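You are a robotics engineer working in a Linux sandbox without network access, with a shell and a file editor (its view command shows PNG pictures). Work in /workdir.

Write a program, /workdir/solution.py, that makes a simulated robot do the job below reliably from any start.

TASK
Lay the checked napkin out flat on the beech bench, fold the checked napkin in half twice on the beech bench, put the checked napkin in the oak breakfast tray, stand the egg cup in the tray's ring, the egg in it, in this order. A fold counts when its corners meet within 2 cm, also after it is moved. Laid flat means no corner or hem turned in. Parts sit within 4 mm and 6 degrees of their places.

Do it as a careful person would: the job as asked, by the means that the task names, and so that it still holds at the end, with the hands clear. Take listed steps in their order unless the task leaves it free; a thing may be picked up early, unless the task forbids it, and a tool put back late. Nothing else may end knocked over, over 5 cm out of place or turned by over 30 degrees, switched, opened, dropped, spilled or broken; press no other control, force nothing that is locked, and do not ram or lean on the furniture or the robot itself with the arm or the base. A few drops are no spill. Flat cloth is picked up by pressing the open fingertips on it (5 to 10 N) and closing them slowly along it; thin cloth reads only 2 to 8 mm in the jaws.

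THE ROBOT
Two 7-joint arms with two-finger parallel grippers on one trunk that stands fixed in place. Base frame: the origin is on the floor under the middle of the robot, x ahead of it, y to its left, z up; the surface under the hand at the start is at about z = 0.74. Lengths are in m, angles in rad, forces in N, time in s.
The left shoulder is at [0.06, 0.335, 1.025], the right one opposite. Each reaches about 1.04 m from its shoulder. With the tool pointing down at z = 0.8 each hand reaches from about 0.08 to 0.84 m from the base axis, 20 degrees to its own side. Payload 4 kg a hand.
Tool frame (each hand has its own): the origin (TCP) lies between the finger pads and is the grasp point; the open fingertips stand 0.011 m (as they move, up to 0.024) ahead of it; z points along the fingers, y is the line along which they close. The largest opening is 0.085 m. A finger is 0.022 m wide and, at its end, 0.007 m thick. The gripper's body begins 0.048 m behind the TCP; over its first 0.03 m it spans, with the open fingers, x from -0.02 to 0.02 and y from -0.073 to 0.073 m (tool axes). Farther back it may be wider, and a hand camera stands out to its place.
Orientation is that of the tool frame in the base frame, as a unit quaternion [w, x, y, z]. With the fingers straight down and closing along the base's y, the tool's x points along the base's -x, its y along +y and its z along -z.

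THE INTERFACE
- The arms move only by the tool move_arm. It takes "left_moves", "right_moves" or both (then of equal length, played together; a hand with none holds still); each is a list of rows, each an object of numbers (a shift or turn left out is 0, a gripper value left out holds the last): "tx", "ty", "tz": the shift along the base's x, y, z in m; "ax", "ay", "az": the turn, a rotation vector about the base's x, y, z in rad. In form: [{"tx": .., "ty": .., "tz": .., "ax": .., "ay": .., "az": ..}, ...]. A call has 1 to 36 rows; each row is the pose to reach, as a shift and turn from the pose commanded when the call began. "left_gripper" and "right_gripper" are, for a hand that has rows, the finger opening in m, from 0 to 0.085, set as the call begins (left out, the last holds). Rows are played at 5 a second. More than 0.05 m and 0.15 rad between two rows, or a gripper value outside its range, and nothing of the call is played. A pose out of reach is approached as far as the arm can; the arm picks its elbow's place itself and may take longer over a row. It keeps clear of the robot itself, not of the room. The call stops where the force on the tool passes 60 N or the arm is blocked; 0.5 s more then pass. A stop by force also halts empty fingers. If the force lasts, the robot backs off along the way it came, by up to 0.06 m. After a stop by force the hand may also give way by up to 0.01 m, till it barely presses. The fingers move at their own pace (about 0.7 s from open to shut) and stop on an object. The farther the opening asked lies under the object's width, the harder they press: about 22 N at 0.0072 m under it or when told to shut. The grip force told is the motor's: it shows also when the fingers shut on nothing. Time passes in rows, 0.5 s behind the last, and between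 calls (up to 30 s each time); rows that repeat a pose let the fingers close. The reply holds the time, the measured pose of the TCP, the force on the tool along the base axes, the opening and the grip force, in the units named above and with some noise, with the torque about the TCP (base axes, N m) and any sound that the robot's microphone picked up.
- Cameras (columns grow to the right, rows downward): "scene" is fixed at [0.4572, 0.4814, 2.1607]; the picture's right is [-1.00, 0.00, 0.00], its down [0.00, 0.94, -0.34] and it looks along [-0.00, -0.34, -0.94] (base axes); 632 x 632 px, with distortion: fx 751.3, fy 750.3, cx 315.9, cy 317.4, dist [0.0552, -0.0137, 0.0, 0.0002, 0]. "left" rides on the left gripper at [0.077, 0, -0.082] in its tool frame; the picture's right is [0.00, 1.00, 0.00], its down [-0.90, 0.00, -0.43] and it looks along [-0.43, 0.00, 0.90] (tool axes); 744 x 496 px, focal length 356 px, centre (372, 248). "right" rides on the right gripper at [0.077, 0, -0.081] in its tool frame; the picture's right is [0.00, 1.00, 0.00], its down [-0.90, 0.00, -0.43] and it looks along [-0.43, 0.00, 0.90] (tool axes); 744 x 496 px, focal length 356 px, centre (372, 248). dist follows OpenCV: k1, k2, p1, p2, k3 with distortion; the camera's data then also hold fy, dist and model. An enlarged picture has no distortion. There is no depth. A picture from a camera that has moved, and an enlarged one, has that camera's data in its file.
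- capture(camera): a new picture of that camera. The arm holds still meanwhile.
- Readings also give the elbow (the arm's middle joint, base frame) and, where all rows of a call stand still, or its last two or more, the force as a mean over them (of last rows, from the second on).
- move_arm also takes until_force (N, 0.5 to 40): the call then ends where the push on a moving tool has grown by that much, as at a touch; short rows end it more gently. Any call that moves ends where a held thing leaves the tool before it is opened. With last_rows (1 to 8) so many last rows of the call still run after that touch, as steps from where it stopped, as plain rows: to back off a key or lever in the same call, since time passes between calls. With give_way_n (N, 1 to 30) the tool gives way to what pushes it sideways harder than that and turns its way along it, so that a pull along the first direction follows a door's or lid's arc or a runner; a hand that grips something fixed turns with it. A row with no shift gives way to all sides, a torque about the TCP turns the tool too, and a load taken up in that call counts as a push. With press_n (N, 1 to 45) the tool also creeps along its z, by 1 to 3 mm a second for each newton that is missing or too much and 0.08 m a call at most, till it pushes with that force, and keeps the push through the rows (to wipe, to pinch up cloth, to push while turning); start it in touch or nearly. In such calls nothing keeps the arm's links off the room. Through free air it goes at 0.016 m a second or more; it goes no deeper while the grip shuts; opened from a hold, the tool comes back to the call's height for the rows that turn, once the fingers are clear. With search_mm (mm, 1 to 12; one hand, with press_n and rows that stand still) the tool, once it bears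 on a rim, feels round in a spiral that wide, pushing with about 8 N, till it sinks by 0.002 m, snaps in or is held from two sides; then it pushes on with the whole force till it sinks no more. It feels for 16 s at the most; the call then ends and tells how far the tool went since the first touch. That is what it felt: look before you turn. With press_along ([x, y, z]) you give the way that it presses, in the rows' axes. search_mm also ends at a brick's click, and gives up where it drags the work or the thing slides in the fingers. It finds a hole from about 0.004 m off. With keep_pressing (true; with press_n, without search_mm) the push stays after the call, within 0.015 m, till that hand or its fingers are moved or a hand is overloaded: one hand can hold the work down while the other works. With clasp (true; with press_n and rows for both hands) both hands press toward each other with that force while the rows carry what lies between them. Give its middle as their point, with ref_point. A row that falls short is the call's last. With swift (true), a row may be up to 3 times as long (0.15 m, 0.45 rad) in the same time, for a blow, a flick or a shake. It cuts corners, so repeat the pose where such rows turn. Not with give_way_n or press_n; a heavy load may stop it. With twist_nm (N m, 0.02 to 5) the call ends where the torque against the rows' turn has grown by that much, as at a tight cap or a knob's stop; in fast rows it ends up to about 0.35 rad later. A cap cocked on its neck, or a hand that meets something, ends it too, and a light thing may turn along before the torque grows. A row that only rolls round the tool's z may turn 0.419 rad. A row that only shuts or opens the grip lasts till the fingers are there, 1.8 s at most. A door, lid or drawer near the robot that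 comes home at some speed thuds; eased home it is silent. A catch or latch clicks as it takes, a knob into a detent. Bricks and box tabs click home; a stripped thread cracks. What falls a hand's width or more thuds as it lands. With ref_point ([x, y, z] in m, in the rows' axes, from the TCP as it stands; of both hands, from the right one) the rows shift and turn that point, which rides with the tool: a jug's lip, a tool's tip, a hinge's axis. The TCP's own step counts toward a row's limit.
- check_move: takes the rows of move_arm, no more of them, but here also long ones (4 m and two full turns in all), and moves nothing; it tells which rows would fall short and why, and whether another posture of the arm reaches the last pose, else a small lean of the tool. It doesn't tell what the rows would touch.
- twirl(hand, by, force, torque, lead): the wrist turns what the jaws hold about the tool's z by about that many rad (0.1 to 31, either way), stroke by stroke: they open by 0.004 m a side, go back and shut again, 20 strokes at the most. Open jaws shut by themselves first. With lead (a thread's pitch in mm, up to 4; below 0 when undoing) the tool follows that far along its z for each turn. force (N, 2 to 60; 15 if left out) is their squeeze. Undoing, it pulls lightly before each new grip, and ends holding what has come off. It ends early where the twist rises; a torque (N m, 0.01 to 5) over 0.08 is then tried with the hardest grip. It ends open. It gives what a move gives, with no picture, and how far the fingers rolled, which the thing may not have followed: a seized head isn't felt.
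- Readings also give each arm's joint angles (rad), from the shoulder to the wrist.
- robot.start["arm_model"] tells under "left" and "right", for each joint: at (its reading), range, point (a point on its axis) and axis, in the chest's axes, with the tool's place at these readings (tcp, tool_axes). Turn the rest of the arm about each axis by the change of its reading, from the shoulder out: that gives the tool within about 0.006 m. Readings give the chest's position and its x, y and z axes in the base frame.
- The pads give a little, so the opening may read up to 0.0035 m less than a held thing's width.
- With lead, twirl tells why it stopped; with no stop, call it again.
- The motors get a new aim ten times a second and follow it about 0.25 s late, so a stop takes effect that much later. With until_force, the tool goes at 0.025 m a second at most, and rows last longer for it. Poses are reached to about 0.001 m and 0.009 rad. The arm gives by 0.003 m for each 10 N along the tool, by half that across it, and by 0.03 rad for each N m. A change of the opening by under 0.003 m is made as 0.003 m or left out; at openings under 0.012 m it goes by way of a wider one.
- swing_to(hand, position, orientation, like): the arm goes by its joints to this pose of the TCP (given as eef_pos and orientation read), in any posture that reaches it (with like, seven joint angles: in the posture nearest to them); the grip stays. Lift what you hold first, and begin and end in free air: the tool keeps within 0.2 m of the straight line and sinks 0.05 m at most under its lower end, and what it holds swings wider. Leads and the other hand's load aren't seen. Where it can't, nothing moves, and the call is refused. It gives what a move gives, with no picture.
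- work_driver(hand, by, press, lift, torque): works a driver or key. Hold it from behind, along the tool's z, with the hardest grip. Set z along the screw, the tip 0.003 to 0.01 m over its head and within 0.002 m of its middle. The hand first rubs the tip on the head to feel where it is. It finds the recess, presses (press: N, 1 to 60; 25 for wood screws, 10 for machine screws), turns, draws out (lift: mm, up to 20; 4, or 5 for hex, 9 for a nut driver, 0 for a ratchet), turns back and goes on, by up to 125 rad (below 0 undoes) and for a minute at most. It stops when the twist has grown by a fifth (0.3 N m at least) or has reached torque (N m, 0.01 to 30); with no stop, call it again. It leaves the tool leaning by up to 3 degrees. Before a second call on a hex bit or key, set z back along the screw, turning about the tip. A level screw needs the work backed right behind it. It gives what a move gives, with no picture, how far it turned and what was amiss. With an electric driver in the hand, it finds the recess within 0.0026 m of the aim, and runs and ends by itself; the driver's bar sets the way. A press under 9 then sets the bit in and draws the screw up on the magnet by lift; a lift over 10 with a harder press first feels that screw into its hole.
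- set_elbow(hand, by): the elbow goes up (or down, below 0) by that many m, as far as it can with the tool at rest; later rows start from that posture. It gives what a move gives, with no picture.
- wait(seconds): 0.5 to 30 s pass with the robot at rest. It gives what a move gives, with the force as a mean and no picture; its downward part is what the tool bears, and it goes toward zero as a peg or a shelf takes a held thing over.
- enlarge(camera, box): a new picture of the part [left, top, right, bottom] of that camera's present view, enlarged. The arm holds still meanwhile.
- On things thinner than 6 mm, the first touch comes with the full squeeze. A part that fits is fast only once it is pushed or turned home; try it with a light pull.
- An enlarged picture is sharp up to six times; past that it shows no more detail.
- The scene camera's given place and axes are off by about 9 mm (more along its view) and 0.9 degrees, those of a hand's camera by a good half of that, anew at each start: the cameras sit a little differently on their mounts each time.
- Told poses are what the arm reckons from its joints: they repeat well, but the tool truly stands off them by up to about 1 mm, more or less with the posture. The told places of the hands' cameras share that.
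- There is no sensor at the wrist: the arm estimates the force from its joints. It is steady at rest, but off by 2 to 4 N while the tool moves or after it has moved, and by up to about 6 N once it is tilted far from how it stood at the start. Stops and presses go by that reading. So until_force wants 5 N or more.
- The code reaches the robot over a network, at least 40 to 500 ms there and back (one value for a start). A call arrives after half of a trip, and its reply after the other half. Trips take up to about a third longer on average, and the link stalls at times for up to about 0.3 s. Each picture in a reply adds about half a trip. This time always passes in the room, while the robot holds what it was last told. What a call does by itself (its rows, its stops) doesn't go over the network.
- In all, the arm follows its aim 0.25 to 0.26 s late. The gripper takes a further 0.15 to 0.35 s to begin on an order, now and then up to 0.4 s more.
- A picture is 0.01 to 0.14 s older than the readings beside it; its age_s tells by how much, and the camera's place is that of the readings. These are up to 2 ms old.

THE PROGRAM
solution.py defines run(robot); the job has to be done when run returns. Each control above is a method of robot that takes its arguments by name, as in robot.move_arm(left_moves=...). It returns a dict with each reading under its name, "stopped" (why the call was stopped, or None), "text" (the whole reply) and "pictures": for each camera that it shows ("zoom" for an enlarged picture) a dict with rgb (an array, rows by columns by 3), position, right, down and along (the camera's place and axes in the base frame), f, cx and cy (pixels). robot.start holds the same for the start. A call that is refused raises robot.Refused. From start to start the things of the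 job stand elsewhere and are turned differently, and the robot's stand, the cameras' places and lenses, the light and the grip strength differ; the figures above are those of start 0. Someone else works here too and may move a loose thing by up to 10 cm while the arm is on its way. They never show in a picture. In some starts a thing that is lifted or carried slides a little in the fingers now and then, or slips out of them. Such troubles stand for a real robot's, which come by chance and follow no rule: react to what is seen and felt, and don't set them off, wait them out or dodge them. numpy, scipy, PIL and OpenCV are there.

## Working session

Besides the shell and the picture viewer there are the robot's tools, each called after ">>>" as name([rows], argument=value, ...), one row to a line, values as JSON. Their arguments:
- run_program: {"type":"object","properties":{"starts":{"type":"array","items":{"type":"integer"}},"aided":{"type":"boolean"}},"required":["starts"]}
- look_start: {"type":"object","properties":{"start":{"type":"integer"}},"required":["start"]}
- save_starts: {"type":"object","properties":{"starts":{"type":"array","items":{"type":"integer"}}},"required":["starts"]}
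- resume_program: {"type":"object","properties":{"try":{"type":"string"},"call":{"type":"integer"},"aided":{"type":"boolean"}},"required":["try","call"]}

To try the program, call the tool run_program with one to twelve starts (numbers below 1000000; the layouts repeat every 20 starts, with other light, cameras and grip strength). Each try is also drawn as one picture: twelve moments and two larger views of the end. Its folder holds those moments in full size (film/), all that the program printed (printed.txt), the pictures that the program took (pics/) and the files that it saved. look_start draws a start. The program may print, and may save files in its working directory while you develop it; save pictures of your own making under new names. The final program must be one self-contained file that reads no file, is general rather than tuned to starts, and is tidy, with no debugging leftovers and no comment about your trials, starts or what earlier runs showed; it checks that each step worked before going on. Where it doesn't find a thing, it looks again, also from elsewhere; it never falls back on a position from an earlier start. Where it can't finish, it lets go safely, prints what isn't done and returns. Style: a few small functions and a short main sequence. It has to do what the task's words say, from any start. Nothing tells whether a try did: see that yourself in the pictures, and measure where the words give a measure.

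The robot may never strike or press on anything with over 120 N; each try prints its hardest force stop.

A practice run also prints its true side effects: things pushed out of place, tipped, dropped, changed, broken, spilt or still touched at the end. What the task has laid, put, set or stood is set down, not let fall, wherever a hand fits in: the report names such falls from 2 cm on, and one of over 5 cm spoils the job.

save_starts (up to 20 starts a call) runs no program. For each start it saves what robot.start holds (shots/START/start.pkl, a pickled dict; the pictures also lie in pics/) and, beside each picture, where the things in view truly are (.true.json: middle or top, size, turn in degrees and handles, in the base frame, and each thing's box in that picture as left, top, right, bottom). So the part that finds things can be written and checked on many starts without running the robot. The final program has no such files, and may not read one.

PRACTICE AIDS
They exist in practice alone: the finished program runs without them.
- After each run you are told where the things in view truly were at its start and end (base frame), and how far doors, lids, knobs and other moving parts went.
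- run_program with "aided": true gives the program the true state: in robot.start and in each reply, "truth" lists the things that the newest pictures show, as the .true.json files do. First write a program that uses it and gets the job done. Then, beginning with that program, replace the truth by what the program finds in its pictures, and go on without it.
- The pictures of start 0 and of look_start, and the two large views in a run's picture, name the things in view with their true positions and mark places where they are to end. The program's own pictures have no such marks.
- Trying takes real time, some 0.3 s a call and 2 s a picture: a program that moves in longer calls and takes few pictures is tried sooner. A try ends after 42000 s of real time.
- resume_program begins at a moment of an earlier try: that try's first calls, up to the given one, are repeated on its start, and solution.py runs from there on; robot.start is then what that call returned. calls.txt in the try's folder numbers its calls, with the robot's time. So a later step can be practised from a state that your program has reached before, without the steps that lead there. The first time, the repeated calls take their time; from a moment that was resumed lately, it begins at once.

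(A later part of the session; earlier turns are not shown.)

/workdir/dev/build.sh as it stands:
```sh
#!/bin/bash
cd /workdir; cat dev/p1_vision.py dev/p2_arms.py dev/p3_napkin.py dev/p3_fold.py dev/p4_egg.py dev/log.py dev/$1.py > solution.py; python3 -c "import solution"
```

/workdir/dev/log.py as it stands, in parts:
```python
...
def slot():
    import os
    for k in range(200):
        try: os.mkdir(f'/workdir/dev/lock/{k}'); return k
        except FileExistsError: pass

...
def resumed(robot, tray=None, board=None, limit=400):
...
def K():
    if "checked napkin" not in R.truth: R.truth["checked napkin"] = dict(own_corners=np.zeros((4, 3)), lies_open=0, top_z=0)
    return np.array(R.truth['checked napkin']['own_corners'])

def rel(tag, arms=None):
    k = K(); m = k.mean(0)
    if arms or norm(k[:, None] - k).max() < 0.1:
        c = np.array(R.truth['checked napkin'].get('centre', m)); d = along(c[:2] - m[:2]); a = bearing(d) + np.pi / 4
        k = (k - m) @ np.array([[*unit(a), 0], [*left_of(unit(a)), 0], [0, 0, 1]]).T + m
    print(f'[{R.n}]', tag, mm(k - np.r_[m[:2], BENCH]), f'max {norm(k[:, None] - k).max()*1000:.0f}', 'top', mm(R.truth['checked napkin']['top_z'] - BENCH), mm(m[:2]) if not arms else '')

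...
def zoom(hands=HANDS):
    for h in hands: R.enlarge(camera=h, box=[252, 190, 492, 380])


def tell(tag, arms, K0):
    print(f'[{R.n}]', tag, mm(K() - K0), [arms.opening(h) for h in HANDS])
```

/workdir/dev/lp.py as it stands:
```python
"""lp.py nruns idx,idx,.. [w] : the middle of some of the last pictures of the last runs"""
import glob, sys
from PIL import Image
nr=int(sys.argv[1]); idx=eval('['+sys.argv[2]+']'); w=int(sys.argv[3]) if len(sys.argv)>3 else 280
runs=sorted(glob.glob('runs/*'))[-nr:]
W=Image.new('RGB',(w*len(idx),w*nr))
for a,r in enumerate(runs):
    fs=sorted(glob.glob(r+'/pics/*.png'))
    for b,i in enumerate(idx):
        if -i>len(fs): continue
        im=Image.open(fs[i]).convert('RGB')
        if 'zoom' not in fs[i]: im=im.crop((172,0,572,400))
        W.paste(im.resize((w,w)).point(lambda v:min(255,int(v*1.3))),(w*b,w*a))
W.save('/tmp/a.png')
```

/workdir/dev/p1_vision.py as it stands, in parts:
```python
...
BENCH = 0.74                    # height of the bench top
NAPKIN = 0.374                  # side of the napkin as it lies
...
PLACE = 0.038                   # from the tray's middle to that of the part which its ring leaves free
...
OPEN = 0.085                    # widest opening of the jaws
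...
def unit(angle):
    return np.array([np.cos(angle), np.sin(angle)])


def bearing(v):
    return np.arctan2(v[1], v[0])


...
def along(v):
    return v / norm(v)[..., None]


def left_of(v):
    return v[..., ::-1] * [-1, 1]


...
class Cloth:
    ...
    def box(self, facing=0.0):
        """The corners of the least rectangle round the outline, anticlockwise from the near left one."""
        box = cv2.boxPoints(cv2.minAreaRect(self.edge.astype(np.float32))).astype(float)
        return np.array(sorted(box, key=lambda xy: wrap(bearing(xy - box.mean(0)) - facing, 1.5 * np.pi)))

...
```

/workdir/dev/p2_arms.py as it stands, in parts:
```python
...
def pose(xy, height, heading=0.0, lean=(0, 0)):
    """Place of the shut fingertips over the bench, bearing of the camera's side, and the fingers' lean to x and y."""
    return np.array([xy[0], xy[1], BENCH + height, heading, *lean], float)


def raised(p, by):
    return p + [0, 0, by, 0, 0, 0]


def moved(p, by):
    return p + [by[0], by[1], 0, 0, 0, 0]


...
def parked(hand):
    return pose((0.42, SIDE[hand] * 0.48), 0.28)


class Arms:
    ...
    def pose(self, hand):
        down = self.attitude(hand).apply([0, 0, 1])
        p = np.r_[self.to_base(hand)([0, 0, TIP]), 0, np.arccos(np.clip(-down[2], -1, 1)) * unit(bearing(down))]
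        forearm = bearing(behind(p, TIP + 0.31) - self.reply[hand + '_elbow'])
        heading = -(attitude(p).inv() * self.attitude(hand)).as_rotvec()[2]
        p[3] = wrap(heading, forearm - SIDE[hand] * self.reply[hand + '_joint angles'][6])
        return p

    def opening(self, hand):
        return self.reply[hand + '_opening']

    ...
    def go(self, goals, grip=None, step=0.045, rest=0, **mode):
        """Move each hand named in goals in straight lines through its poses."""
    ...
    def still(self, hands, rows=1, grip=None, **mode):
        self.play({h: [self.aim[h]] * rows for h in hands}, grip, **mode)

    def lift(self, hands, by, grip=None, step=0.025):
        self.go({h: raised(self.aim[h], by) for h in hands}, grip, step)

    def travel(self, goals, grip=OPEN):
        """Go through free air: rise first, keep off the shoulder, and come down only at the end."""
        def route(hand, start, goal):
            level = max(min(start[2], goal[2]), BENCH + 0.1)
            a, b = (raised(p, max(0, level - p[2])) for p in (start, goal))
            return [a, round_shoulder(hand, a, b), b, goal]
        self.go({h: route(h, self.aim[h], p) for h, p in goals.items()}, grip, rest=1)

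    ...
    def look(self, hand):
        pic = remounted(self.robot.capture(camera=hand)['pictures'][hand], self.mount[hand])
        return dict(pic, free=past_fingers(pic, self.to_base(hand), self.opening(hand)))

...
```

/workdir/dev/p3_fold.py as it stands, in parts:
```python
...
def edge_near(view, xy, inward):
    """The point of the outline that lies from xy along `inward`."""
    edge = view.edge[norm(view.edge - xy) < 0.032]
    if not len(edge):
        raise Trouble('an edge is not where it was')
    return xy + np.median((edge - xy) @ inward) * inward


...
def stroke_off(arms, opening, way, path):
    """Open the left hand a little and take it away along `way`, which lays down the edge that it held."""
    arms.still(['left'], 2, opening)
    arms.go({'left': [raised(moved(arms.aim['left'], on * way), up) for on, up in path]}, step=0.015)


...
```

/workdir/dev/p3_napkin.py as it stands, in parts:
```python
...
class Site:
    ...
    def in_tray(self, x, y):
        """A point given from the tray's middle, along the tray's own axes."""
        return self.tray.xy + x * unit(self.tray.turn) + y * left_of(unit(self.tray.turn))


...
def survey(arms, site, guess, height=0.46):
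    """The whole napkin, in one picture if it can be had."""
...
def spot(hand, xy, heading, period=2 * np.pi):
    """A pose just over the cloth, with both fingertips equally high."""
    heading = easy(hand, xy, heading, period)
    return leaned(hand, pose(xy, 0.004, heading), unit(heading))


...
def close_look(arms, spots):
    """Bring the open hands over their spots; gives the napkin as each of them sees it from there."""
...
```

>>> resume_program(try="157_start100", call=137, aided=true)

```text
start 100: the program ran to its end; ended at 324 s after 23 calls; force stops 0; side effects: none; picture: runs/166_start100/film.png
truly, at the start (base frame, m): checked napkin middle [0.657, -0.38, 0.758], its own corners [[0.707, -0.352, 0.74], [0.75, -0.432, 0.742], [0.629, -0.442, 0.74], [0.566, -0.248, 0.741]], 27% lying open; beech bench top [0.685, 0.14, 0.74], turned -90.0 degrees; oak breakfast tray top [0.543, 0.32, 0.746], turned -90.0 degrees; egg cup middle [0.405, -0.386, 0.771], turned 0.0 degrees; boiled egg middle [0.405, -0.296, 0.777], turned 0.0 degrees; egg board middle [0.405, -0.341, 0.752], turned 0.0 degrees; oak breakfast tray middle [0.505, 0.32, 0.751], turned -90.0 degrees
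truly, at the end (base frame, m): checked napkin middle [0.541, 0.312, 0.749], its own corners [[0.458, 0.205, 0.75], [0.46, 0.228, 0.749], [0.457, 0.232, 0.75], [0.459, 0.203, 0.748]], 27% lying open; beech bench top [0.685, 0.14, 0.74], turned -90.0 degrees; oak breakfast tray top [0.543, 0.319, 0.746], turned -90.0 degrees; egg cup middle [0.405, -0.386, 0.771], turned 0.0 degrees; boiled egg middle [0.405, -0.296, 0.777], turned 0.0 degrees; oak breakfast tray middle [0.505, 0.319, 0.751], turned -90.0 degrees; egg board middle [0.405, -0.341, 0.752], turned 0.0 degrees
variant [4 0|12 9|26 7]
[6] t=295 seen 0.25 [6] before [-2 0 3|0 0 4|4 2 6|-3 -1 1] max 9 top 13 [453 -151]
[17] shut [-2 -9 0|-2 -10 0|-2 -9 -1|-2 -9 0] [0.0017, 0.0852]
[18] up [-8 2 4|6 -3 3|10 -1 4|-9 1 2] max 19 top 49 [455 -143]
[23] t=324 seen 0.28 [23] in tray [-12 1 10|11 -2 9|15 0 10|-14 0 8] max 29 top 25 [458 217]
```

>>> resume_program(try="157_start100", call=137, aided=true)

```text
start 100: the program ran to its end; ended at 322 s after 23 calls; force stops 0; side effects: none; picture: runs/167_start100/film.png
truly, at the start (base frame, m): checked napkin middle [0.657, -0.38, 0.758], its own corners [[0.707, -0.352, 0.74], [0.75, -0.432, 0.742], [0.629, -0.442, 0.74], [0.566, -0.248, 0.741]], 27% lying open; beech bench top [0.685, 0.14, 0.74], turned -90.0 degrees; oak breakfast tray top [0.543, 0.32, 0.746], turned -90.0 degrees; egg cup middle [0.405, -0.386, 0.771], turned 0.0 degrees; boiled egg middle [0.405, -0.296, 0.777], turned 0.0 degrees; egg board middle [0.405, -0.341, 0.752], turned 0.0 degrees; oak breakfast tray middle [0.505, 0.32, 0.751], turned -90.0 degrees
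truly, at the end (base frame, m): checked napkin middle [0.541, 0.314, 0.749], its own corners [[0.458, 0.207, 0.75], [0.459, 0.229, 0.749], [0.456, 0.235, 0.75], [0.459, 0.205, 0.748]], 27% lying open; beech bench top [0.685, 0.14, 0.74], turned -90.0 degrees; oak breakfast tray top [0.543, 0.319, 0.746], turned -90.0 degrees; egg cup middle [0.405, -0.386, 0.771], turned 0.0 degrees; boiled egg middle [0.405, -0.296, 0.777], turned 0.0 degrees; oak breakfast tray middle [0.505, 0.319, 0.751], turned -90.0 degrees; egg board middle [0.405, -0.341, 0.752], turned 0.0 degrees
variant [32 0]
[6] t=295 seen 0.25 [6] before [-2 0 3|0 0 4|4 2 6|-3 -1 1] max 9 top 13 [453 -151]
[17] shut [-3 -17 0|-3 -16 0|-3 -15 -1|-3 -17 0] [0.0024, 0.0852]
[18] up [-8 1 4|7 -3 3|12 0 4|-10 1 2] max 22 top 52 [454 -145]
[23] t=322 seen 0.28 [23] in tray [-12 1 10|10 -2 9|16 1 10|-14 0 8] max 30 top 24 [458 219]
```

>>> resume_program(try="157_start100", call=137, aided=true)

```text
start 100: the program ran to its end; ended at 325 s after 25 calls; force stops 0; side effects: none; picture: runs/168_start100/film.png
truly, at the start (base frame, m): checked napkin middle [0.657, -0.38, 0.758], its own corners [[0.707, -0.352, 0.74], [0.75, -0.432, 0.742], [0.629, -0.442, 0.74], [0.566, -0.248, 0.741]], 27% lying open; beech bench top [0.685, 0.14, 0.74], turned -90.0 degrees; oak breakfast tray top [0.543, 0.32, 0.746], turned -90.0 degrees; egg cup middle [0.405, -0.386, 0.771], turned 0.0 degrees; boiled egg middle [0.405, -0.296, 0.777], turned 0.0 degrees; egg board middle [0.405, -0.341, 0.752], turned 0.0 degrees; oak breakfast tray middle [0.505, 0.32, 0.751], turned -90.0 degrees
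truly, at the end (base frame, m): checked napkin middle [0.542, -0.063, 0.742], its own corners [[0.453, -0.153, 0.743], [0.453, -0.151, 0.744], [0.451, -0.147, 0.746], [0.454, -0.154, 0.741]], 27% lying open; beech bench top [0.685, 0.14, 0.74], turned -90.0 degrees; oak breakfast tray top [0.543, 0.319, 0.746], turned -90.0 degrees; egg cup middle [0.405, -0.386, 0.771], turned 0.0 degrees; boiled egg middle [0.405, -0.296, 0.777], turned 0.0 degrees; oak breakfast tray middle [0.505, 0.319, 0.751], turned -90.0 degrees
variant [7 0]
[6] t=295 seen 0.25 [6] before [-2 0 3|0 0 4|4 2 6|-3 -1 1] max 9 top 13 [453 -151]
[17] shut [0 0 0|0 0 0|0 0 0|0 0 0] [0.0, 0.0852]
[18] up [-2 0 3|0 0 4|4 2 6|-3 -1 1] max 9 top 13 [453 -151]
[25] t=325 seen 0.25 [25] in tray [-2 0 3|0 0 4|4 2 6|-3 -1 1] max 9 top 13 [453 -151]
```

```bash
cd /workdir; python3 dev/lp.py 4 -5,-4,-3,-2,-1 260
```

```text
(no output)
```

View /tmp/a.png

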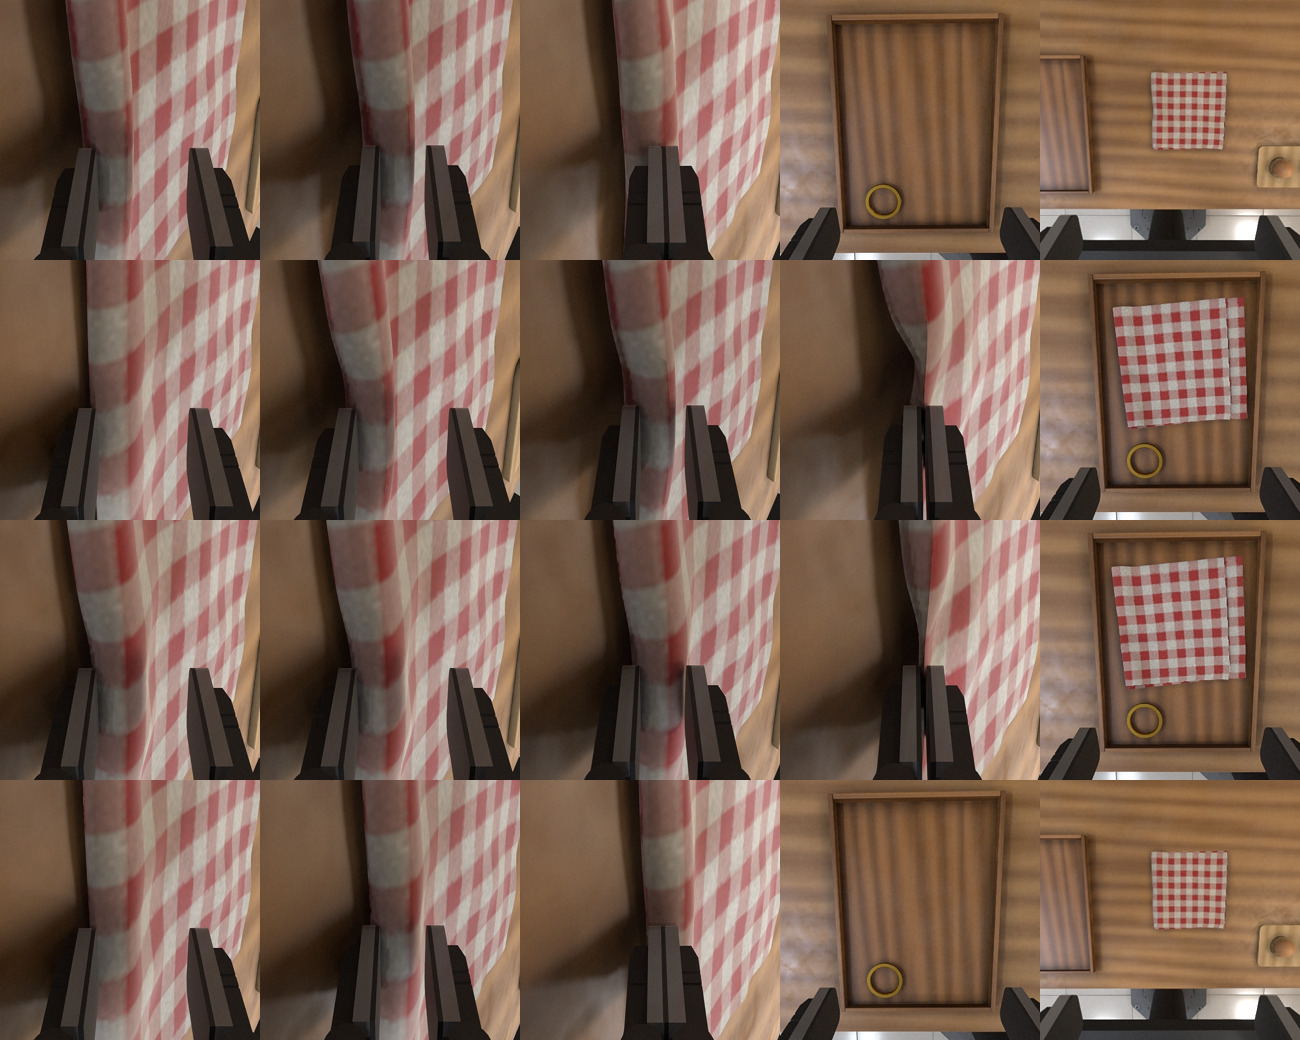

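```bash
cd /workdir; sed -i 's/^VAR = .*/VAR = [[(20, 0)]]/' dev/x37.py; dev/build.sh x37; grep -n capture runs/160_start114/calls.txt | tail -5; grep -n capture runs/158_start80/calls.txt | tail -4
```

```text
97:97 214.7 s capture
99:99 216.2 s capture
103:103 224.5 s capture
105:105 228.2 s capture
117:117 250.1 s capture
130:130 287.1 s capture
134:134 295.7 s capture
136:136 299.7 s capture
148:148 324.9 s capture
```

>>> resume_program(try="159_start89", call=123, aided=true)

```text
start 89: the program ran to its end; ended at 326 s after 23 calls; force stops 0; side effects: none; picture: runs/169_start89/film.png
truly, at the start (base frame, m): checked napkin middle [0.645, -0.366, 0.758], its own corners [[0.687, -0.331, 0.741], [0.738, -0.406, 0.743], [0.624, -0.445, 0.74], [0.543, -0.239, 0.741]], 31% lying open; beech bench top [0.635, 0.09, 0.74], turned -90.0 degrees; oak breakfast tray top [0.493, 0.27, 0.746], turned -90.0 degrees; egg cup middle [0.345, -0.441, 0.771], turned 4.0 degrees; boiled egg middle [0.344, -0.361, 0.777], turned -2.0 degrees; egg board middle [0.343, -0.406, 0.752], turned -2.0 degrees; oak breakfast tray middle [0.455, 0.27, 0.751], turned -90.0 degrees
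truly, at the end (base frame, m): checked napkin middle [0.495, 0.338, 0.752], its own corners [[0.409, 0.247, 0.75], [0.406, 0.245, 0.751], [0.398, 0.265, 0.749], [0.408, 0.247, 0.747]], 26% lying open; beech bench top [0.635, 0.09, 0.74], turned -90.0 degrees; oak breakfast tray top [0.493, 0.27, 0.746], turned -90.0 degrees; egg cup middle [0.345, -0.441, 0.771], turned 4.0 degrees; boiled egg middle [0.344, -0.361, 0.777], turned -2.0 degrees; oak breakfast tray middle [0.455, 0.27, 0.751], turned -90.0 degrees; egg board middle [0.343, -0.406, 0.752], turned -2.0 degrees
variant [20 0]
[6] t=294 seen 0.26 [6] before [2 -1 2|-3 2 2|-1 0 4|2 -1 1] max 6 top 15 [410 -207]
[17] shut [-1 -2 0|-1 -3 0|-1 -3 0|0 -3 0] [0.0104, 0.0851]
[18] up [-2 -2 3|-5 1 5|9 3 4|-2 -2 1] max 14 top 54 [410 -186]
[23] t=325 seen 0.27 [23] in tray [-4 -4 10|-6 -1 11|14 7 9|-4 -3 7] max 22 top 32 [405 251]
```

>>> resume_program(try="160_start114", call=103, aided=true)

```text
start 114: the program ran to its end; ended at 262 s after 23 calls; force stops 0; side effects: none; picture: runs/170_start114/film.png
truly, at the start (base frame, m): checked napkin middle [0.579, -0.349, 0.758], its own corners [[0.608, -0.276, 0.745], [0.68, -0.346, 0.743], [0.608, -0.473, 0.741], [0.411, -0.302, 0.741]], 30% lying open; beech bench top [0.585, 0.19, 0.74], turned -90.0 degrees; oak breakfast tray top [0.443, 0.37, 0.746], turned -90.0 degrees; egg cup middle [0.299, -0.333, 0.771], turned -8.0 degrees; boiled egg middle [0.312, -0.244, 0.777], turned -8.0 degrees; egg board middle [0.305, -0.288, 0.752], turned -8.0 degrees; oak breakfast tray middle [0.405, 0.37, 0.751], turned -90.0 degrees
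truly, at the end (base frame, m): checked napkin middle [0.441, 0.368, 0.749], its own corners [[0.359, 0.275, 0.748], [0.356, 0.269, 0.747], [0.356, 0.274, 0.749], [0.359, 0.274, 0.747]], 26% lying open; beech bench top [0.585, 0.19, 0.74], turned -90.0 degrees; oak breakfast tray top [0.443, 0.37, 0.746], turned -90.0 degrees; egg cup middle [0.299, -0.333, 0.771], turned -8.0 degrees; boiled egg middle [0.312, -0.244, 0.777], turned -8.0 degrees; oak breakfast tray middle [0.405, 0.37, 0.751], turned -90.0 degrees; egg board middle [0.305, -0.288, 0.752], turned -8.0 degrees
variant [20 0]
[6] t=232 seen 0.26 [6] before [9 -2 2|-11 3 1|-5 1 4|8 -2 1] max 20 top 18 [344 -113]
[17] shut [-1 -10 0|-2 -9 0|-2 -9 1|-1 -10 0] [0.0027, 0.0853]
[18] up [6 -1 2|-8 2 1|-2 0 4|5 -1 1] max 14 top 54 [346 -97]
[23] t=262 seen 0.27 [23] in tray [2 -2 8|-4 2 7|1 1 9|1 -2 7] max 7 top 22 [358 273]
```

>>> resume_program(try="158_start80", call=134, aided=true)

```text
start 80: the program ran to its end; ended at 331 s after 23 calls; force stops 0; side effects: none; picture: runs/171_start80/film.png
truly, at the start (base frame, m): checked napkin middle [0.657, -0.38, 0.758], its own corners [[0.707, -0.352, 0.74], [0.75, -0.432, 0.742], [0.629, -0.442, 0.74], [0.566, -0.248, 0.741]], 27% lying open; beech bench top [0.685, 0.14, 0.74], turned -90.0 degrees; oak breakfast tray top [0.543, 0.32, 0.746], turned -90.0 degrees; egg cup middle [0.405, -0.386, 0.771], turned 0.0 degrees; boiled egg middle [0.405, -0.296, 0.777], turned 0.0 degrees; egg board middle [0.405, -0.341, 0.752], turned 0.0 degrees; oak breakfast tray middle [0.505, 0.32, 0.751], turned -90.0 degrees
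truly, at the end (base frame, m): checked napkin middle [0.542, 0.308, 0.748], its own corners [[0.452, 0.232, 0.759], [0.452, 0.208, 0.747], [0.456, 0.205, 0.747], [0.453, 0.243, 0.758]], 28% lying open; beech bench top [0.685, 0.14, 0.74], turned -90.0 degrees; oak breakfast tray top [0.543, 0.319, 0.746], turned -90.0 degrees; egg cup middle [0.405, -0.386, 0.771], turned 0.0 degrees; boiled egg middle [0.405, -0.296, 0.777], turned 0.0 degrees; oak breakfast tray middle [0.505, 0.319, 0.751], turned -90.0 degrees; egg board middle [0.405, -0.341, 0.752], turned 0.0 degrees
variant [20 0]
[6] t=302 seen 0.26 [6] before [2 2 23|-2 2 1|-4 -2 1|4 -2 23] max 23 top 23 [458 -146]
[17] shut [-1 -5 1|0 -5 0|0 -5 0|0 -5 0] [0.0008, 0.0852]
[18] up [5 0 21|-7 3 1|-11 -2 1|12 -1 18] max 29 top 47 [458 -132]
[23] t=331 seen 0.29 [23] in tray [10 1 19|-14 1 7|-17 -3 7|21 1 18] max 40 top 21 [453 222]
```

```bash
cd /workdir; python3 dev/lp.py 3 -6,-5,-3,-2,-1 260
```

```text
(no output)
```

View /tmp/a.png

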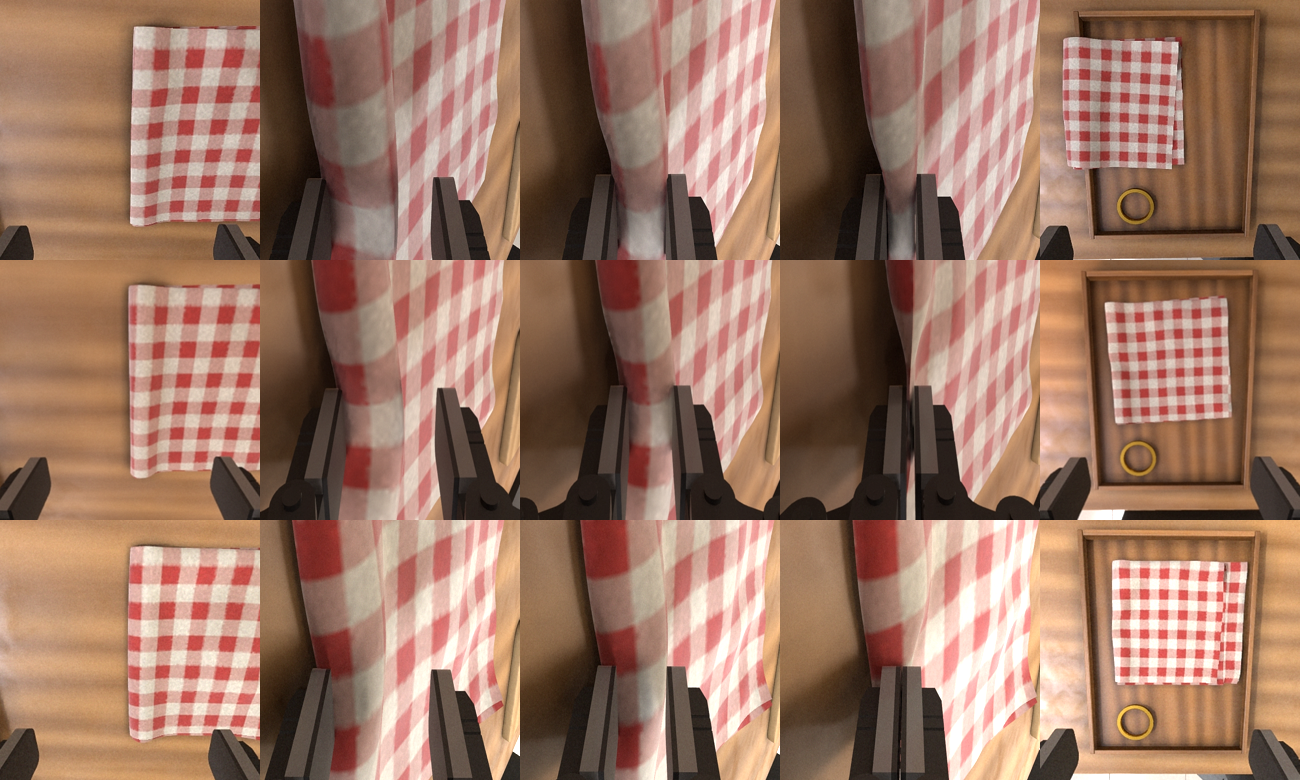

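```bash
cd /workdir; cat > dev/x38.py <<'EOF'

def lower_tip(xy, b, lean, opening, heading, h=0.0005):
    z = np.r_[np.sin(lean) * b, -np.cos(lean)]; up = np.r_[np.cos(lean) * b, np.sin(lean)]
    tip = np.r_[xy, BENCH + h + 0.007 * np.sin(lean)]
    return np.r_[tip + opening / 2 * up + 0.013 * (opening / OPEN) ** 3 * z, heading, lean * b]

def scoop(arms, site, cloth):
    near_left, _, _, far_left = cloth.box(); K0 = K()
    way, into = left_of(along(far_left - near_left)), left_of(unit(site.tray.turn))
    p = spot('left', (near_left + far_left) / 2, bearing(far_left - near_left))
    nose = edge_near(close_look(arms, {'left': p})['left'], p[:2], -way)
    lean = 0.9; w = 0.036
    T = lambda d, h, o=w: lower_tip(nose - d * way, -way, lean, o, p[3], h + 0.0005)
    arms.travel({'left': raised(T(-0.012, 0), 0.04)}, w)
    arms.go({'left': [T(-0.012, 0), T(-0.012, 0), T(0.02, 0)]}, step=0.008, rest=1)
    d, h = 0.02, 0
    arms.go({'left': T(d + 0.003, h + 0.0015, 0.018)}, 0.018, rest=1)
    arms.go({'left': T(d + 0.005, h + 0.0035, 0.002)}, 0.0, rest=2); zoom(['left'])
    tell('shut', arms, K0); p = arms.aim['left']
    end = pose(site.in_tray(PLACE, NAPKIN / 4 - 0.013), 0.022, site.tray.turn, -0.7 * into)
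    arms.go({'left': np.r_[p[:2] + 0.02 * way, BENCH + 0.046, p[3:]]}, 0.0, step=0.02); rel('up')
    arms.go({'left': [raised(moved(end, -0.03 * into), 0.026), end]}, step=0.025)
    stroke_off(arms, arms.opening('left') + 0.01, into, [(0.012, 0.004), (0.025, 0.02), (0.03, 0.08)])

VAR = [(0.16, 0.02, 0), (0.16, 0.02, 1), (0.05, 0.02, 0)]
def run(robot):
    n = slot(); arms, site = resumed(robot); at, by, lean = VAR[n % len(VAR)]; print('variant', at, by, lean)
    cloth = survey(arms, site, site.in_tray(PLACE, -0.39), 0.26); K0 = K(); rel('before')
    near_left, _, _, far_left = cloth.box()
    way = left_of(along(far_left - near_left))
    p = pose((near_left + far_left) / 2 - at * way, 0.007)
    arms.travel({'right': raised(p, 0.03)}, 0.0); arms.go({'right': p}); arms.still(['right'], 3, press_n=3)
    arms.go({'right': moved(arms.aim['right'], -by * way)}, step=0.01, press_n=3); arms.lift(['right'], 0.04)
    cloth = survey(arms, site, site.in_tray(PLACE, -0.39), 0.26); tell('rubbed', arms, K0)
    (scoop if lean else carry)(arms, site, cloth)
    survey(arms, site, site.in_tray(PLACE, 0), 0.26); rel('in tray')
EOF
dev/build.sh x38; rm -rf dev/lock; mkdir dev/lock
```

```text
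(no output)
```

>>> resume_program(try="157_start100", call=137, aided=true)

```text
start 100: the program ran to its end; ended at 334 s after 27 calls; force stops 0; side effects: none; picture: runs/172_start100/film.png
truly, at the start (base frame, m): checked napkin middle [0.657, -0.38, 0.758], its own corners [[0.707, -0.352, 0.74], [0.75, -0.432, 0.742], [0.629, -0.442, 0.74], [0.566, -0.248, 0.741]], 27% lying open; beech bench top [0.685, 0.14, 0.74], turned -90.0 degrees; oak breakfast tray top [0.543, 0.32, 0.746], turned -90.0 degrees; egg cup middle [0.405, -0.386, 0.771], turned 0.0 degrees; boiled egg middle [0.405, -0.296, 0.777], turned 0.0 degrees; egg board middle [0.405, -0.341, 0.752], turned 0.0 degrees; oak breakfast tray middle [0.505, 0.32, 0.751], turned -90.0 degrees
truly, at the end (base frame, m): checked napkin middle [0.52, 0.31, 0.749], its own corners [[0.423, 0.225, 0.749], [0.424, 0.226, 0.75], [0.4, 0.281, 0.747], [0.424, 0.224, 0.747]], 28% lying open; beech bench top [0.685, 0.14, 0.74], turned -90.0 degrees; oak breakfast tray top [0.543, 0.319, 0.746], turned -90.0 degrees; egg cup middle [0.405, -0.386, 0.771], turned 0.0 degrees; boiled egg middle [0.405, -0.296, 0.777], turned 0.0 degrees; oak breakfast tray middle [0.505, 0.319, 0.751], turned -90.0 degrees; egg board middle [0.405, -0.341, 0.752], turned 0.0 degrees
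variant 0.16 0.02 0
[6] t=295 seen 0.25 [6] before [-2 0 3|0 0 4|4 2 6|-3 -1 1] max 9 top 13 [453 -151]
[13] t=306 seen 0.25 [13] rubbed [0 0 0|0 0 0|0 0 0|0 0 0] [0.0852, 0.0852]
[27] t=334 seen 0.28 [27] in tray [-13 -8 9|-12 -8 10|38 25 7|-14 -9 7] max 62 top 25 [418 239]
```

>>> resume_program(try="157_start100", call=137, aided=true)

```text
start 100: the program ran to its end; ended at 331 s after 26 calls; force stops 0; side effects: none; picture: runs/173_start100/film.png
truly, at the start (base frame, m): checked napkin middle [0.657, -0.38, 0.758], its own corners [[0.707, -0.352, 0.74], [0.75, -0.432, 0.742], [0.629, -0.442, 0.74], [0.566, -0.248, 0.741]], 27% lying open; beech bench top [0.685, 0.14, 0.74], turned -90.0 degrees; oak breakfast tray top [0.543, 0.32, 0.746], turned -90.0 degrees; egg cup middle [0.405, -0.386, 0.771], turned 0.0 degrees; boiled egg middle [0.405, -0.296, 0.777], turned 0.0 degrees; egg board middle [0.405, -0.341, 0.752], turned 0.0 degrees; oak breakfast tray middle [0.505, 0.32, 0.751], turned -90.0 degrees
truly, at the end (base frame, m): checked napkin middle [0.539, 0.315, 0.749], its own corners [[0.456, 0.209, 0.75], [0.455, 0.232, 0.749], [0.452, 0.237, 0.75], [0.457, 0.207, 0.748]], 27% lying open; beech bench top [0.685, 0.14, 0.74], turned -90.0 degrees; oak breakfast tray top [0.543, 0.319, 0.746], turned -90.0 degrees; egg cup middle [0.405, -0.386, 0.771], turned 0.0 degrees; boiled egg middle [0.405, -0.296, 0.777], turned 0.0 degrees; oak breakfast tray middle [0.505, 0.319, 0.751], turned -90.0 degrees; egg board middle [0.405, -0.341, 0.752], turned 0.0 degrees
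variant 0.16 0.02 1
[6] t=295 seen 0.25 [6] before [-2 0 3|0 0 4|4 2 6|-3 -1 1] max 9 top 13 [453 -151]
[13] t=306 seen 0.25 [13] rubbed [0 0 0|0 0 0|0 0 0|0 0 0] [0.0852, 0.0852]
[20] shut [-1 -4 0|-1 -3 0|-1 -3 -1|-1 -5 0] [0.0024, 0.0852]
[21] up [-9 0 4|7 -1 3|11 1 4|-10 0 2] max 21 top 51 [454 -132]
[26] t=331 seen 0.28 [26] in tray [-12 0 10|11 -1 9|16 2 10|-14 -1 8] max 30 top 25 [455 221]
```

>>> resume_program(try="157_start100", call=137, aided=true)

```text
start 100: the program ran to its end; ended at 334 s after 27 calls; force stops 0; side effects: none; picture: runs/174_start100/film.png
truly, at the start (base frame, m): checked napkin middle [0.657, -0.38, 0.758], its own corners [[0.707, -0.352, 0.74], [0.75, -0.432, 0.742], [0.629, -0.442, 0.74], [0.566, -0.248, 0.741]], 27% lying open; beech bench top [0.685, 0.14, 0.74], turned -90.0 degrees; oak breakfast tray top [0.543, 0.32, 0.746], turned -90.0 degrees; egg cup middle [0.405, -0.386, 0.771], turned 0.0 degrees; boiled egg middle [0.405, -0.296, 0.777], turned 0.0 degrees; egg board middle [0.405, -0.341, 0.752], turned 0.0 degrees; oak breakfast tray middle [0.505, 0.32, 0.751], turned -90.0 degrees
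truly, at the end (base frame, m): checked napkin middle [0.519, 0.314, 0.749], its own corners [[0.423, 0.228, 0.749], [0.423, 0.229, 0.75], [0.399, 0.283, 0.747], [0.423, 0.227, 0.747]], 28% lying open; beech bench top [0.685, 0.14, 0.74], turned -90.0 degrees; oak breakfast tray top [0.543, 0.319, 0.746], turned -90.0 degrees; egg cup middle [0.405, -0.386, 0.771], turned 0.0 degrees; boiled egg middle [0.405, -0.296, 0.777], turned 0.0 degrees; oak breakfast tray middle [0.505, 0.319, 0.751], turned -90.0 degrees; egg board middle [0.405, -0.341, 0.752], turned 0.0 degrees
variant 0.05 0.02 0
[6] t=295 seen 0.25 [6] before [-2 0 3|0 0 4|4 2 6|-3 -1 1] max 9 top 13 [453 -151]
[13] t=306 seen 0.25 [13] rubbed [0 0 0|0 0 0|0 0 0|0 0 0] [0.0852, 0.0852]
[27] t=334 seen 0.28 [27] in tray [-13 -8 9|-12 -8 10|38 25 7|-14 -8 7] max 61 top 25 [417 242]
```

```bash
cd /workdir; python3 dev/lp.py 3 -4,-3,-2,-1 280
```

```text
(no output)
```

View /tmp/a.png

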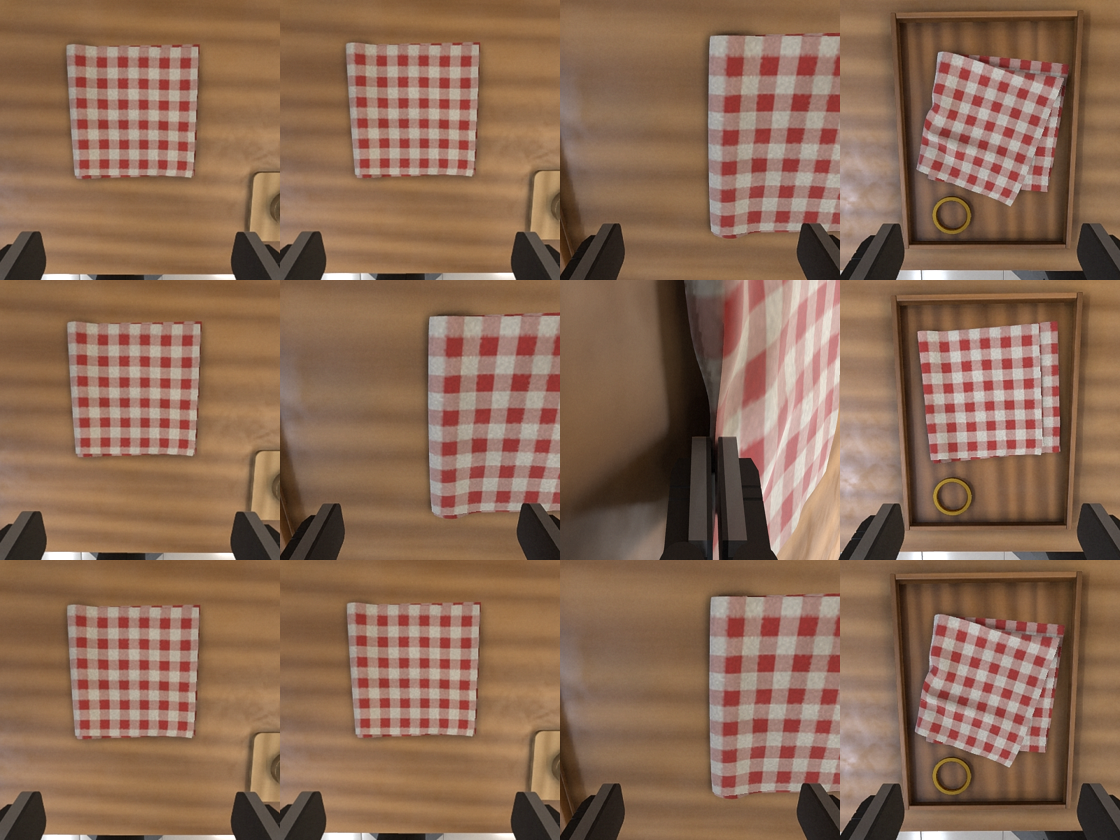

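```bash
cd /workdir; grep -v NAPKIN runs/172_start100/log.txt | sed -n 6,13p | sed 's/l \[[^|]*|//' | cut -c1-220; grep -n "smooth" runs/065_start114/log.txt | sed 's/real=[0-9]*//' | cut -c1-330 | head -6
```

```text
[6] survey>look_at>look t=295.3 real=6 {'camera': 'right'}  
[7] travel>go t=299.0 real=9 {'right_moves': 10, 'right_gripper': 0.0}   r [0.5458, -0.1239, 0.7997] F[0.7, 0.4, 2.4] o0.0 g17.1 q7 -0.766
[8] go t=299.7 real=11 {'right_moves': 1}   r [0.5455, -0.1251, 0.7719] F[0.6, 0.7, 1.8] o0.0 g17.4 q7 -0.796
[9] still t=300.9 real=13 {'right_moves': 3, 'press_n': 3}   r [0.5455, -0.1253, 0.7706] F[0.6, 1.1, 1.8] o0.0 g16.2 q7 -0.796
[10] go t=302.0 real=16 {'right_moves': 3, 'press_n': 3}   r [0.5458, -0.1451, 0.77] F[0.1, 1.0, 2.2] o0.0 g16.9 q7 -0.768
[11] lift>go t=303.0 real=18 {'right_moves': 2}   r [0.545, -0.1453, 0.8102] F[-0.2, -0.3, 2.2] o0.0 g17.0 q7 -0.738
[12] look_at>travel>go t=305.5 real=20 {'left_moves': 10, 'right_moves': 10, 'left_gripper': 0.085, 'right_gripper': 0.085}   r [0.4652, -0.0684, 1.0232] F[0.6, 0.4, 2.5] o0.0852 g0.1 q7 -0.983
[13] survey>look_at>look t=305.5 real=21 {'camera': 'right'}  
95:[48] smooth>travel>go t=124.6  {'left_moves': 18, 'right_moves': 18, 'left_gripper': 0.0, 'right_gripper': 0.0}  l [0.306, 0.2135, 0.798] F[0.7, 0.5, -1.2] o0.0 g22.8 q7 0.332 | r [0.3349, -0.1398, 0.7984] F[1.0, 0.7, 1.3] o0.0 g21.8 q7 -0.012
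97:[49] spread>smooth>go t=125.5  {'left_moves': 1, 'right_moves': 1}  l [0.3067, 0.2134, 0.7679] F[2.1, 1.9, -1.5] o0.0 g22.6 q7 0.208 | r [0.3348, -0.1399, 0.7679] F[0.6, 0.6, -0.9] o0.0 g21.6 q7 -0.108
99:[50] spread>smooth>still t=126.7  {'left_moves': 3, 'right_moves': 3, 'press_n': 4}  l [0.3064, 0.2132, 0.7652] F[1.2, 2.6, 7.1] o0.0 g22.6 q7 0.188 | r [0.335, -0.1396, 0.7656] F[-0.6, -1.4, 7.9] o0.0 g21.6 q7 -0.119
101:[51] spread>smooth>go t=130.2  {'left_moves': 14, 'right_moves': 14, 'press_n': 4}  l [0.2986, 0.2087, 0.7652] F[1.8, -0.3, 2.0] o0.0 g22.4 q7 0.148 | r [0.3078, -0.1535, 0.7657] F[0.9, 1.2, 2.5] o0.0 g21.2 q7 -0.202
103:[52] smooth>lift>go t=131.5  {'left_moves': 3, 'right_moves': 3}  l [0.2968, 0.2094, 0.8139] F[1.3, 2.6, 0.1] o0.0 g22.6 q7 0.365 | r [0.3073, -0.1555, 0.8145] F[-0.2, 0.6, -1.1] o0.0 g21.1 q7 -0.009
109:[55] smooth>travel>go t=141.5  {'left_moves': 18, 'right_moves': 18, 'left_gripper': 0.0, 'right_gripper': 0.0}  l [0.2976, 0.2045, 0.7981] F[1.2, 2.8, -0.2] o0.0 g20.6 q7 0.309 | r [0.2977, -0.1622, 0.7984] F[0.6, 0.0, -0.9] o0.0 g22.8 q7 -0.126
```

```bash
cd /workdir; sed -i 's/at \* way, 0.007)/at * way, 0.003)/; s/press_n=3/press_n=6/g' dev/x38.py; dev/build.sh x38; rm -rf dev/lock; mkdir dev/lock
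```

```text
(no output)
```

>>> resume_program(try="157_start100", call=137, aided=true)

```text
start 100: the program ran to its end; ended at 335 s after 27 calls; force stops 0; side effects: none; picture: runs/175_start100/film.png
truly, at the start (base frame, m): checked napkin middle [0.657, -0.38, 0.758], its own corners [[0.707, -0.352, 0.74], [0.75, -0.432, 0.742], [0.629, -0.442, 0.74], [0.566, -0.248, 0.741]], 27% lying open; beech bench top [0.685, 0.14, 0.74], turned -90.0 degrees; oak breakfast tray top [0.543, 0.32, 0.746], turned -90.0 degrees; egg cup middle [0.405, -0.386, 0.771], turned 0.0 degrees; boiled egg middle [0.405, -0.296, 0.777], turned 0.0 degrees; egg board middle [0.405, -0.341, 0.752], turned 0.0 degrees; oak breakfast tray middle [0.505, 0.32, 0.751], turned -90.0 degrees
truly, at the end (base frame, m): checked napkin middle [0.522, 0.31, 0.749], its own corners [[0.429, 0.221, 0.749], [0.43, 0.221, 0.75], [0.399, 0.283, 0.747], [0.43, 0.219, 0.747]], 28% lying open; beech bench top [0.685, 0.14, 0.74], turned -90.0 degrees; oak breakfast tray top [0.543, 0.319, 0.746], turned -90.0 degrees; egg cup middle [0.405, -0.386, 0.771], turned 0.0 degrees; boiled egg middle [0.405, -0.296, 0.777], turned 0.0 degrees; oak breakfast tray middle [0.505, 0.319, 0.751], turned -90.0 degrees; egg board middle [0.405, -0.341, 0.752], turned 0.0 degrees
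variant 0.16 0.02 0
[6] t=295 seen 0.25 [6] before [-2 0 3|0 0 4|4 2 6|-3 -1 1] max 9 top 13 [453 -151]
[13] t=306 seen 0.25 [13] rubbed [2 -18 0|2 -18 0|2 -18 -1|2 -18 0] [0.0852, 0.0852]
[27] t=334 seen 0.29 [27] in tray [-14 -9 9|-14 -10 10|43 30 7|-16 -10 7] max 71 top 28 [422 236]
```

>>> resume_program(try="157_start100", call=137, aided=true)

```text
start 100: the program ran to its end; ended at 332 s after 26 calls; force stops 0; side effects: none; picture: runs/176_start100/film.png
truly, at the start (base frame, m): checked napkin middle [0.657, -0.38, 0.758], its own corners [[0.707, -0.352, 0.74], [0.75, -0.432, 0.742], [0.629, -0.442, 0.74], [0.566, -0.248, 0.741]], 27% lying open; beech bench top [0.685, 0.14, 0.74], turned -90.0 degrees; oak breakfast tray top [0.543, 0.32, 0.746], turned -90.0 degrees; egg cup middle [0.405, -0.386, 0.771], turned 0.0 degrees; boiled egg middle [0.405, -0.296, 0.777], turned 0.0 degrees; egg board middle [0.405, -0.341, 0.752], turned 0.0 degrees; oak breakfast tray middle [0.505, 0.32, 0.751], turned -90.0 degrees
truly, at the end (base frame, m): checked napkin middle [0.542, 0.318, 0.749], its own corners [[0.459, 0.211, 0.75], [0.459, 0.234, 0.749], [0.456, 0.239, 0.75], [0.46, 0.209, 0.748]], 27% lying open; beech bench top [0.685, 0.14, 0.74], turned -90.0 degrees; oak breakfast tray top [0.543, 0.319, 0.746], turned -90.0 degrees; egg cup middle [0.405, -0.386, 0.771], turned 0.0 degrees; boiled egg middle [0.405, -0.296, 0.777], turned 0.0 degrees; oak breakfast tray middle [0.505, 0.319, 0.751], turned -90.0 degrees; egg board middle [0.405, -0.341, 0.752], turned 0.0 degrees
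variant 0.16 0.02 1
[6] t=295 seen 0.25 [6] before [-2 0 3|0 0 4|4 2 6|-3 -1 1] max 9 top 13 [453 -151]
[13] t=306 seen 0.26 [13] rubbed [0 -17 0|1 -18 0|0 -17 -1|0 -17 0] [0.0852, 0.0852]
[20] shut [0 -2 0|-1 0 0|0 0 0|0 -2 0] [0.0029, 0.0852]
[21] up [-9 1 4|7 -2 3|12 1 4|-10 0 2] max 22 top 52 [456 -149]
[26] t=331 seen 0.28 [26] in tray [-12 0 10|11 -1 9|16 2 10|-14 -1 8] max 30 top 24 [458 223]
```

>>> resume_program(try="157_start100", call=137, aided=true)

```text
start 100: the program ran to its end; ended at 330 s after 27 calls; force stops 0; side effects: none; picture: runs/177_start100/film.png
truly, at the start (base frame, m): checked napkin middle [0.657, -0.38, 0.758], its own corners [[0.707, -0.352, 0.74], [0.75, -0.432, 0.742], [0.629, -0.442, 0.74], [0.566, -0.248, 0.741]], 27% lying open; beech bench top [0.685, 0.14, 0.74], turned -90.0 degrees; oak breakfast tray top [0.543, 0.32, 0.746], turned -90.0 degrees; egg cup middle [0.405, -0.386, 0.771], turned 0.0 degrees; boiled egg middle [0.405, -0.296, 0.777], turned 0.0 degrees; egg board middle [0.405, -0.341, 0.752], turned 0.0 degrees; oak breakfast tray middle [0.505, 0.32, 0.751], turned -90.0 degrees
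truly, at the end (base frame, m): checked napkin middle [0.521, 0.312, 0.749], its own corners [[0.425, 0.225, 0.749], [0.427, 0.226, 0.75], [0.408, 0.271, 0.747], [0.426, 0.224, 0.747]], 28% lying open; beech bench top [0.685, 0.14, 0.74], turned -90.0 degrees; oak breakfast tray top [0.543, 0.319, 0.746], turned -90.0 degrees; egg cup middle [0.405, -0.386, 0.771], turned 0.0 degrees; boiled egg middle [0.405, -0.296, 0.777], turned 0.0 degrees; oak breakfast tray middle [0.505, 0.319, 0.751], turned -90.0 degrees; egg board middle [0.405, -0.341, 0.752], turned 0.0 degrees
variant 0.05 0.02 0
[6] t=295 seen 0.25 [6] before [-2 0 3|0 0 4|4 2 6|-3 -1 1] max 9 top 13 [453 -151]
[13] t=306 seen 0.25 [13] rubbed [-1 -16 0|0 -16 0|-1 -16 0|-1 -16 0] [0.0852, 0.0852]
[27] t=330 seen 0.28 [27] in tray [-11 -5 9|-10 -7 10|32 18 7|-12 -6 7] max 50 top 23 [422 236]
```

```bash
cd /workdir; python3 dev/lp.py 3 -4,-3,-2,-1 280
```

```text
(no output)
```

View /tmp/a.png

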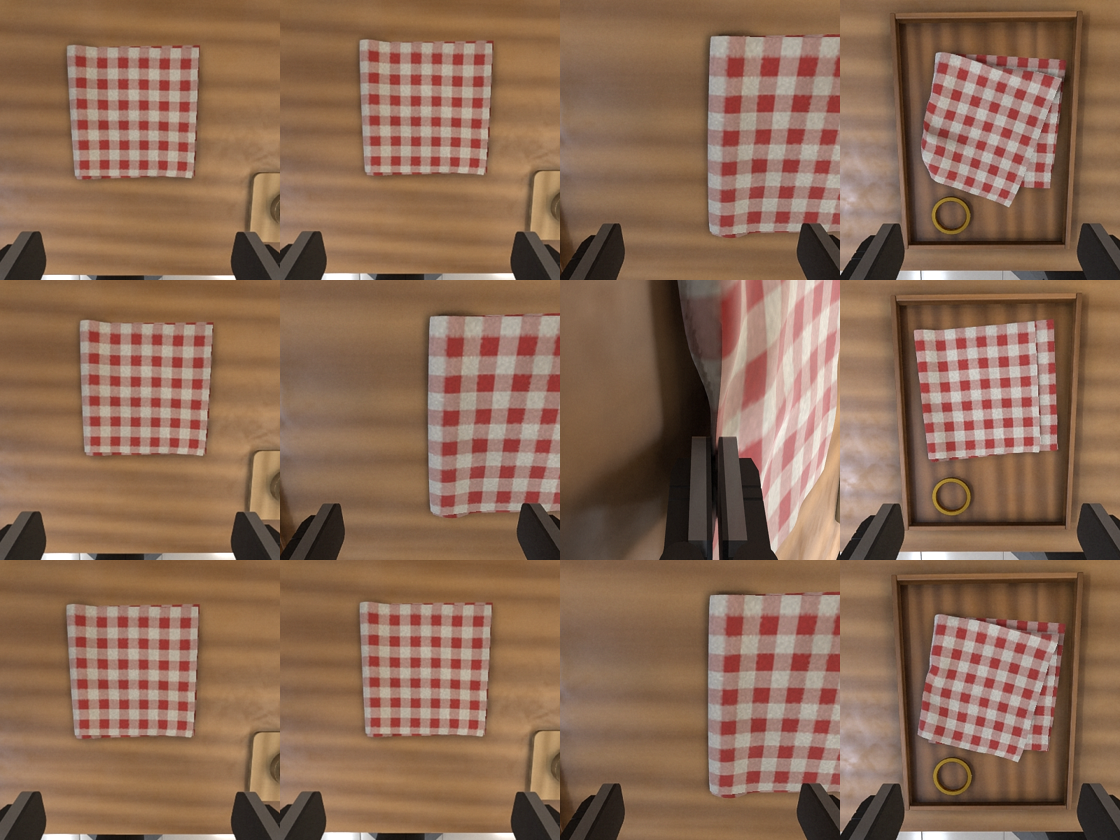

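```bash
cd /workdir; cat > dev/x39.py <<'EOF'

VAR = [(0.055, 0.07, 9), (0.07, 0.085, 12), (0.045, 0.05, 14)]
def run(robot):
    n = slot(); arms, site = resumed(robot); at, wide, F = VAR[n % len(VAR)]; print('variant', at, wide, F)
    cloth = survey(arms, site, site.in_tray(PLACE, -0.39), 0.26); K0 = K(); rel('before')
    near_left, _, _, far_left = cloth.box()
    way, into = left_of(along(far_left - near_left)), left_of(unit(site.tray.turn))
    p = raised(spot('left', (near_left + far_left) / 2 - at * way, bearing(far_left - near_left)), 0.002 - 0.013 * (wide / OPEN) ** 3)
    arms.travel({'left': raised(p, 0.04), 'right': parked('right')}, wide); arms.go({'left': p}); arms.still(['left'], 5, press_n=F)
    for k, o in enumerate(np.linspace(wide, 0, 4)[1:]):
        arms.still(['left'], 2, o, press_n=F)
        zoom(['left'])
    tell('shut', arms, K0); p = arms.aim['left']
    end = pose(site.in_tray(PLACE, NAPKIN / 4 - at), 0.012, site.tray.turn)
    arms.go({'left': [raised(p, 0.015), np.r_[p[:2] + 0.02 * way, BENCH + 0.05, p[3:]]]}, 0.0, step=0.02); rel('up'); arms.look('left')
    arms.go({'left': [raised(moved(end, -0.03 * into), 0.036), end]}, step=0.025)
    arms.still(['left'], 4, press_n=6)
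    for o in np.linspace(0, wide, 4)[1:]: arms.still(['left'], 2, o, press_n=6)
    arms.lift(['left'], 0.05)
    survey(arms, site, site.in_tray(PLACE, 0), 0.26); rel('in tray')
EOF
dev/build.sh x39; rm -rf dev/lock; mkdir dev/lock
```

```text
(no output)
```

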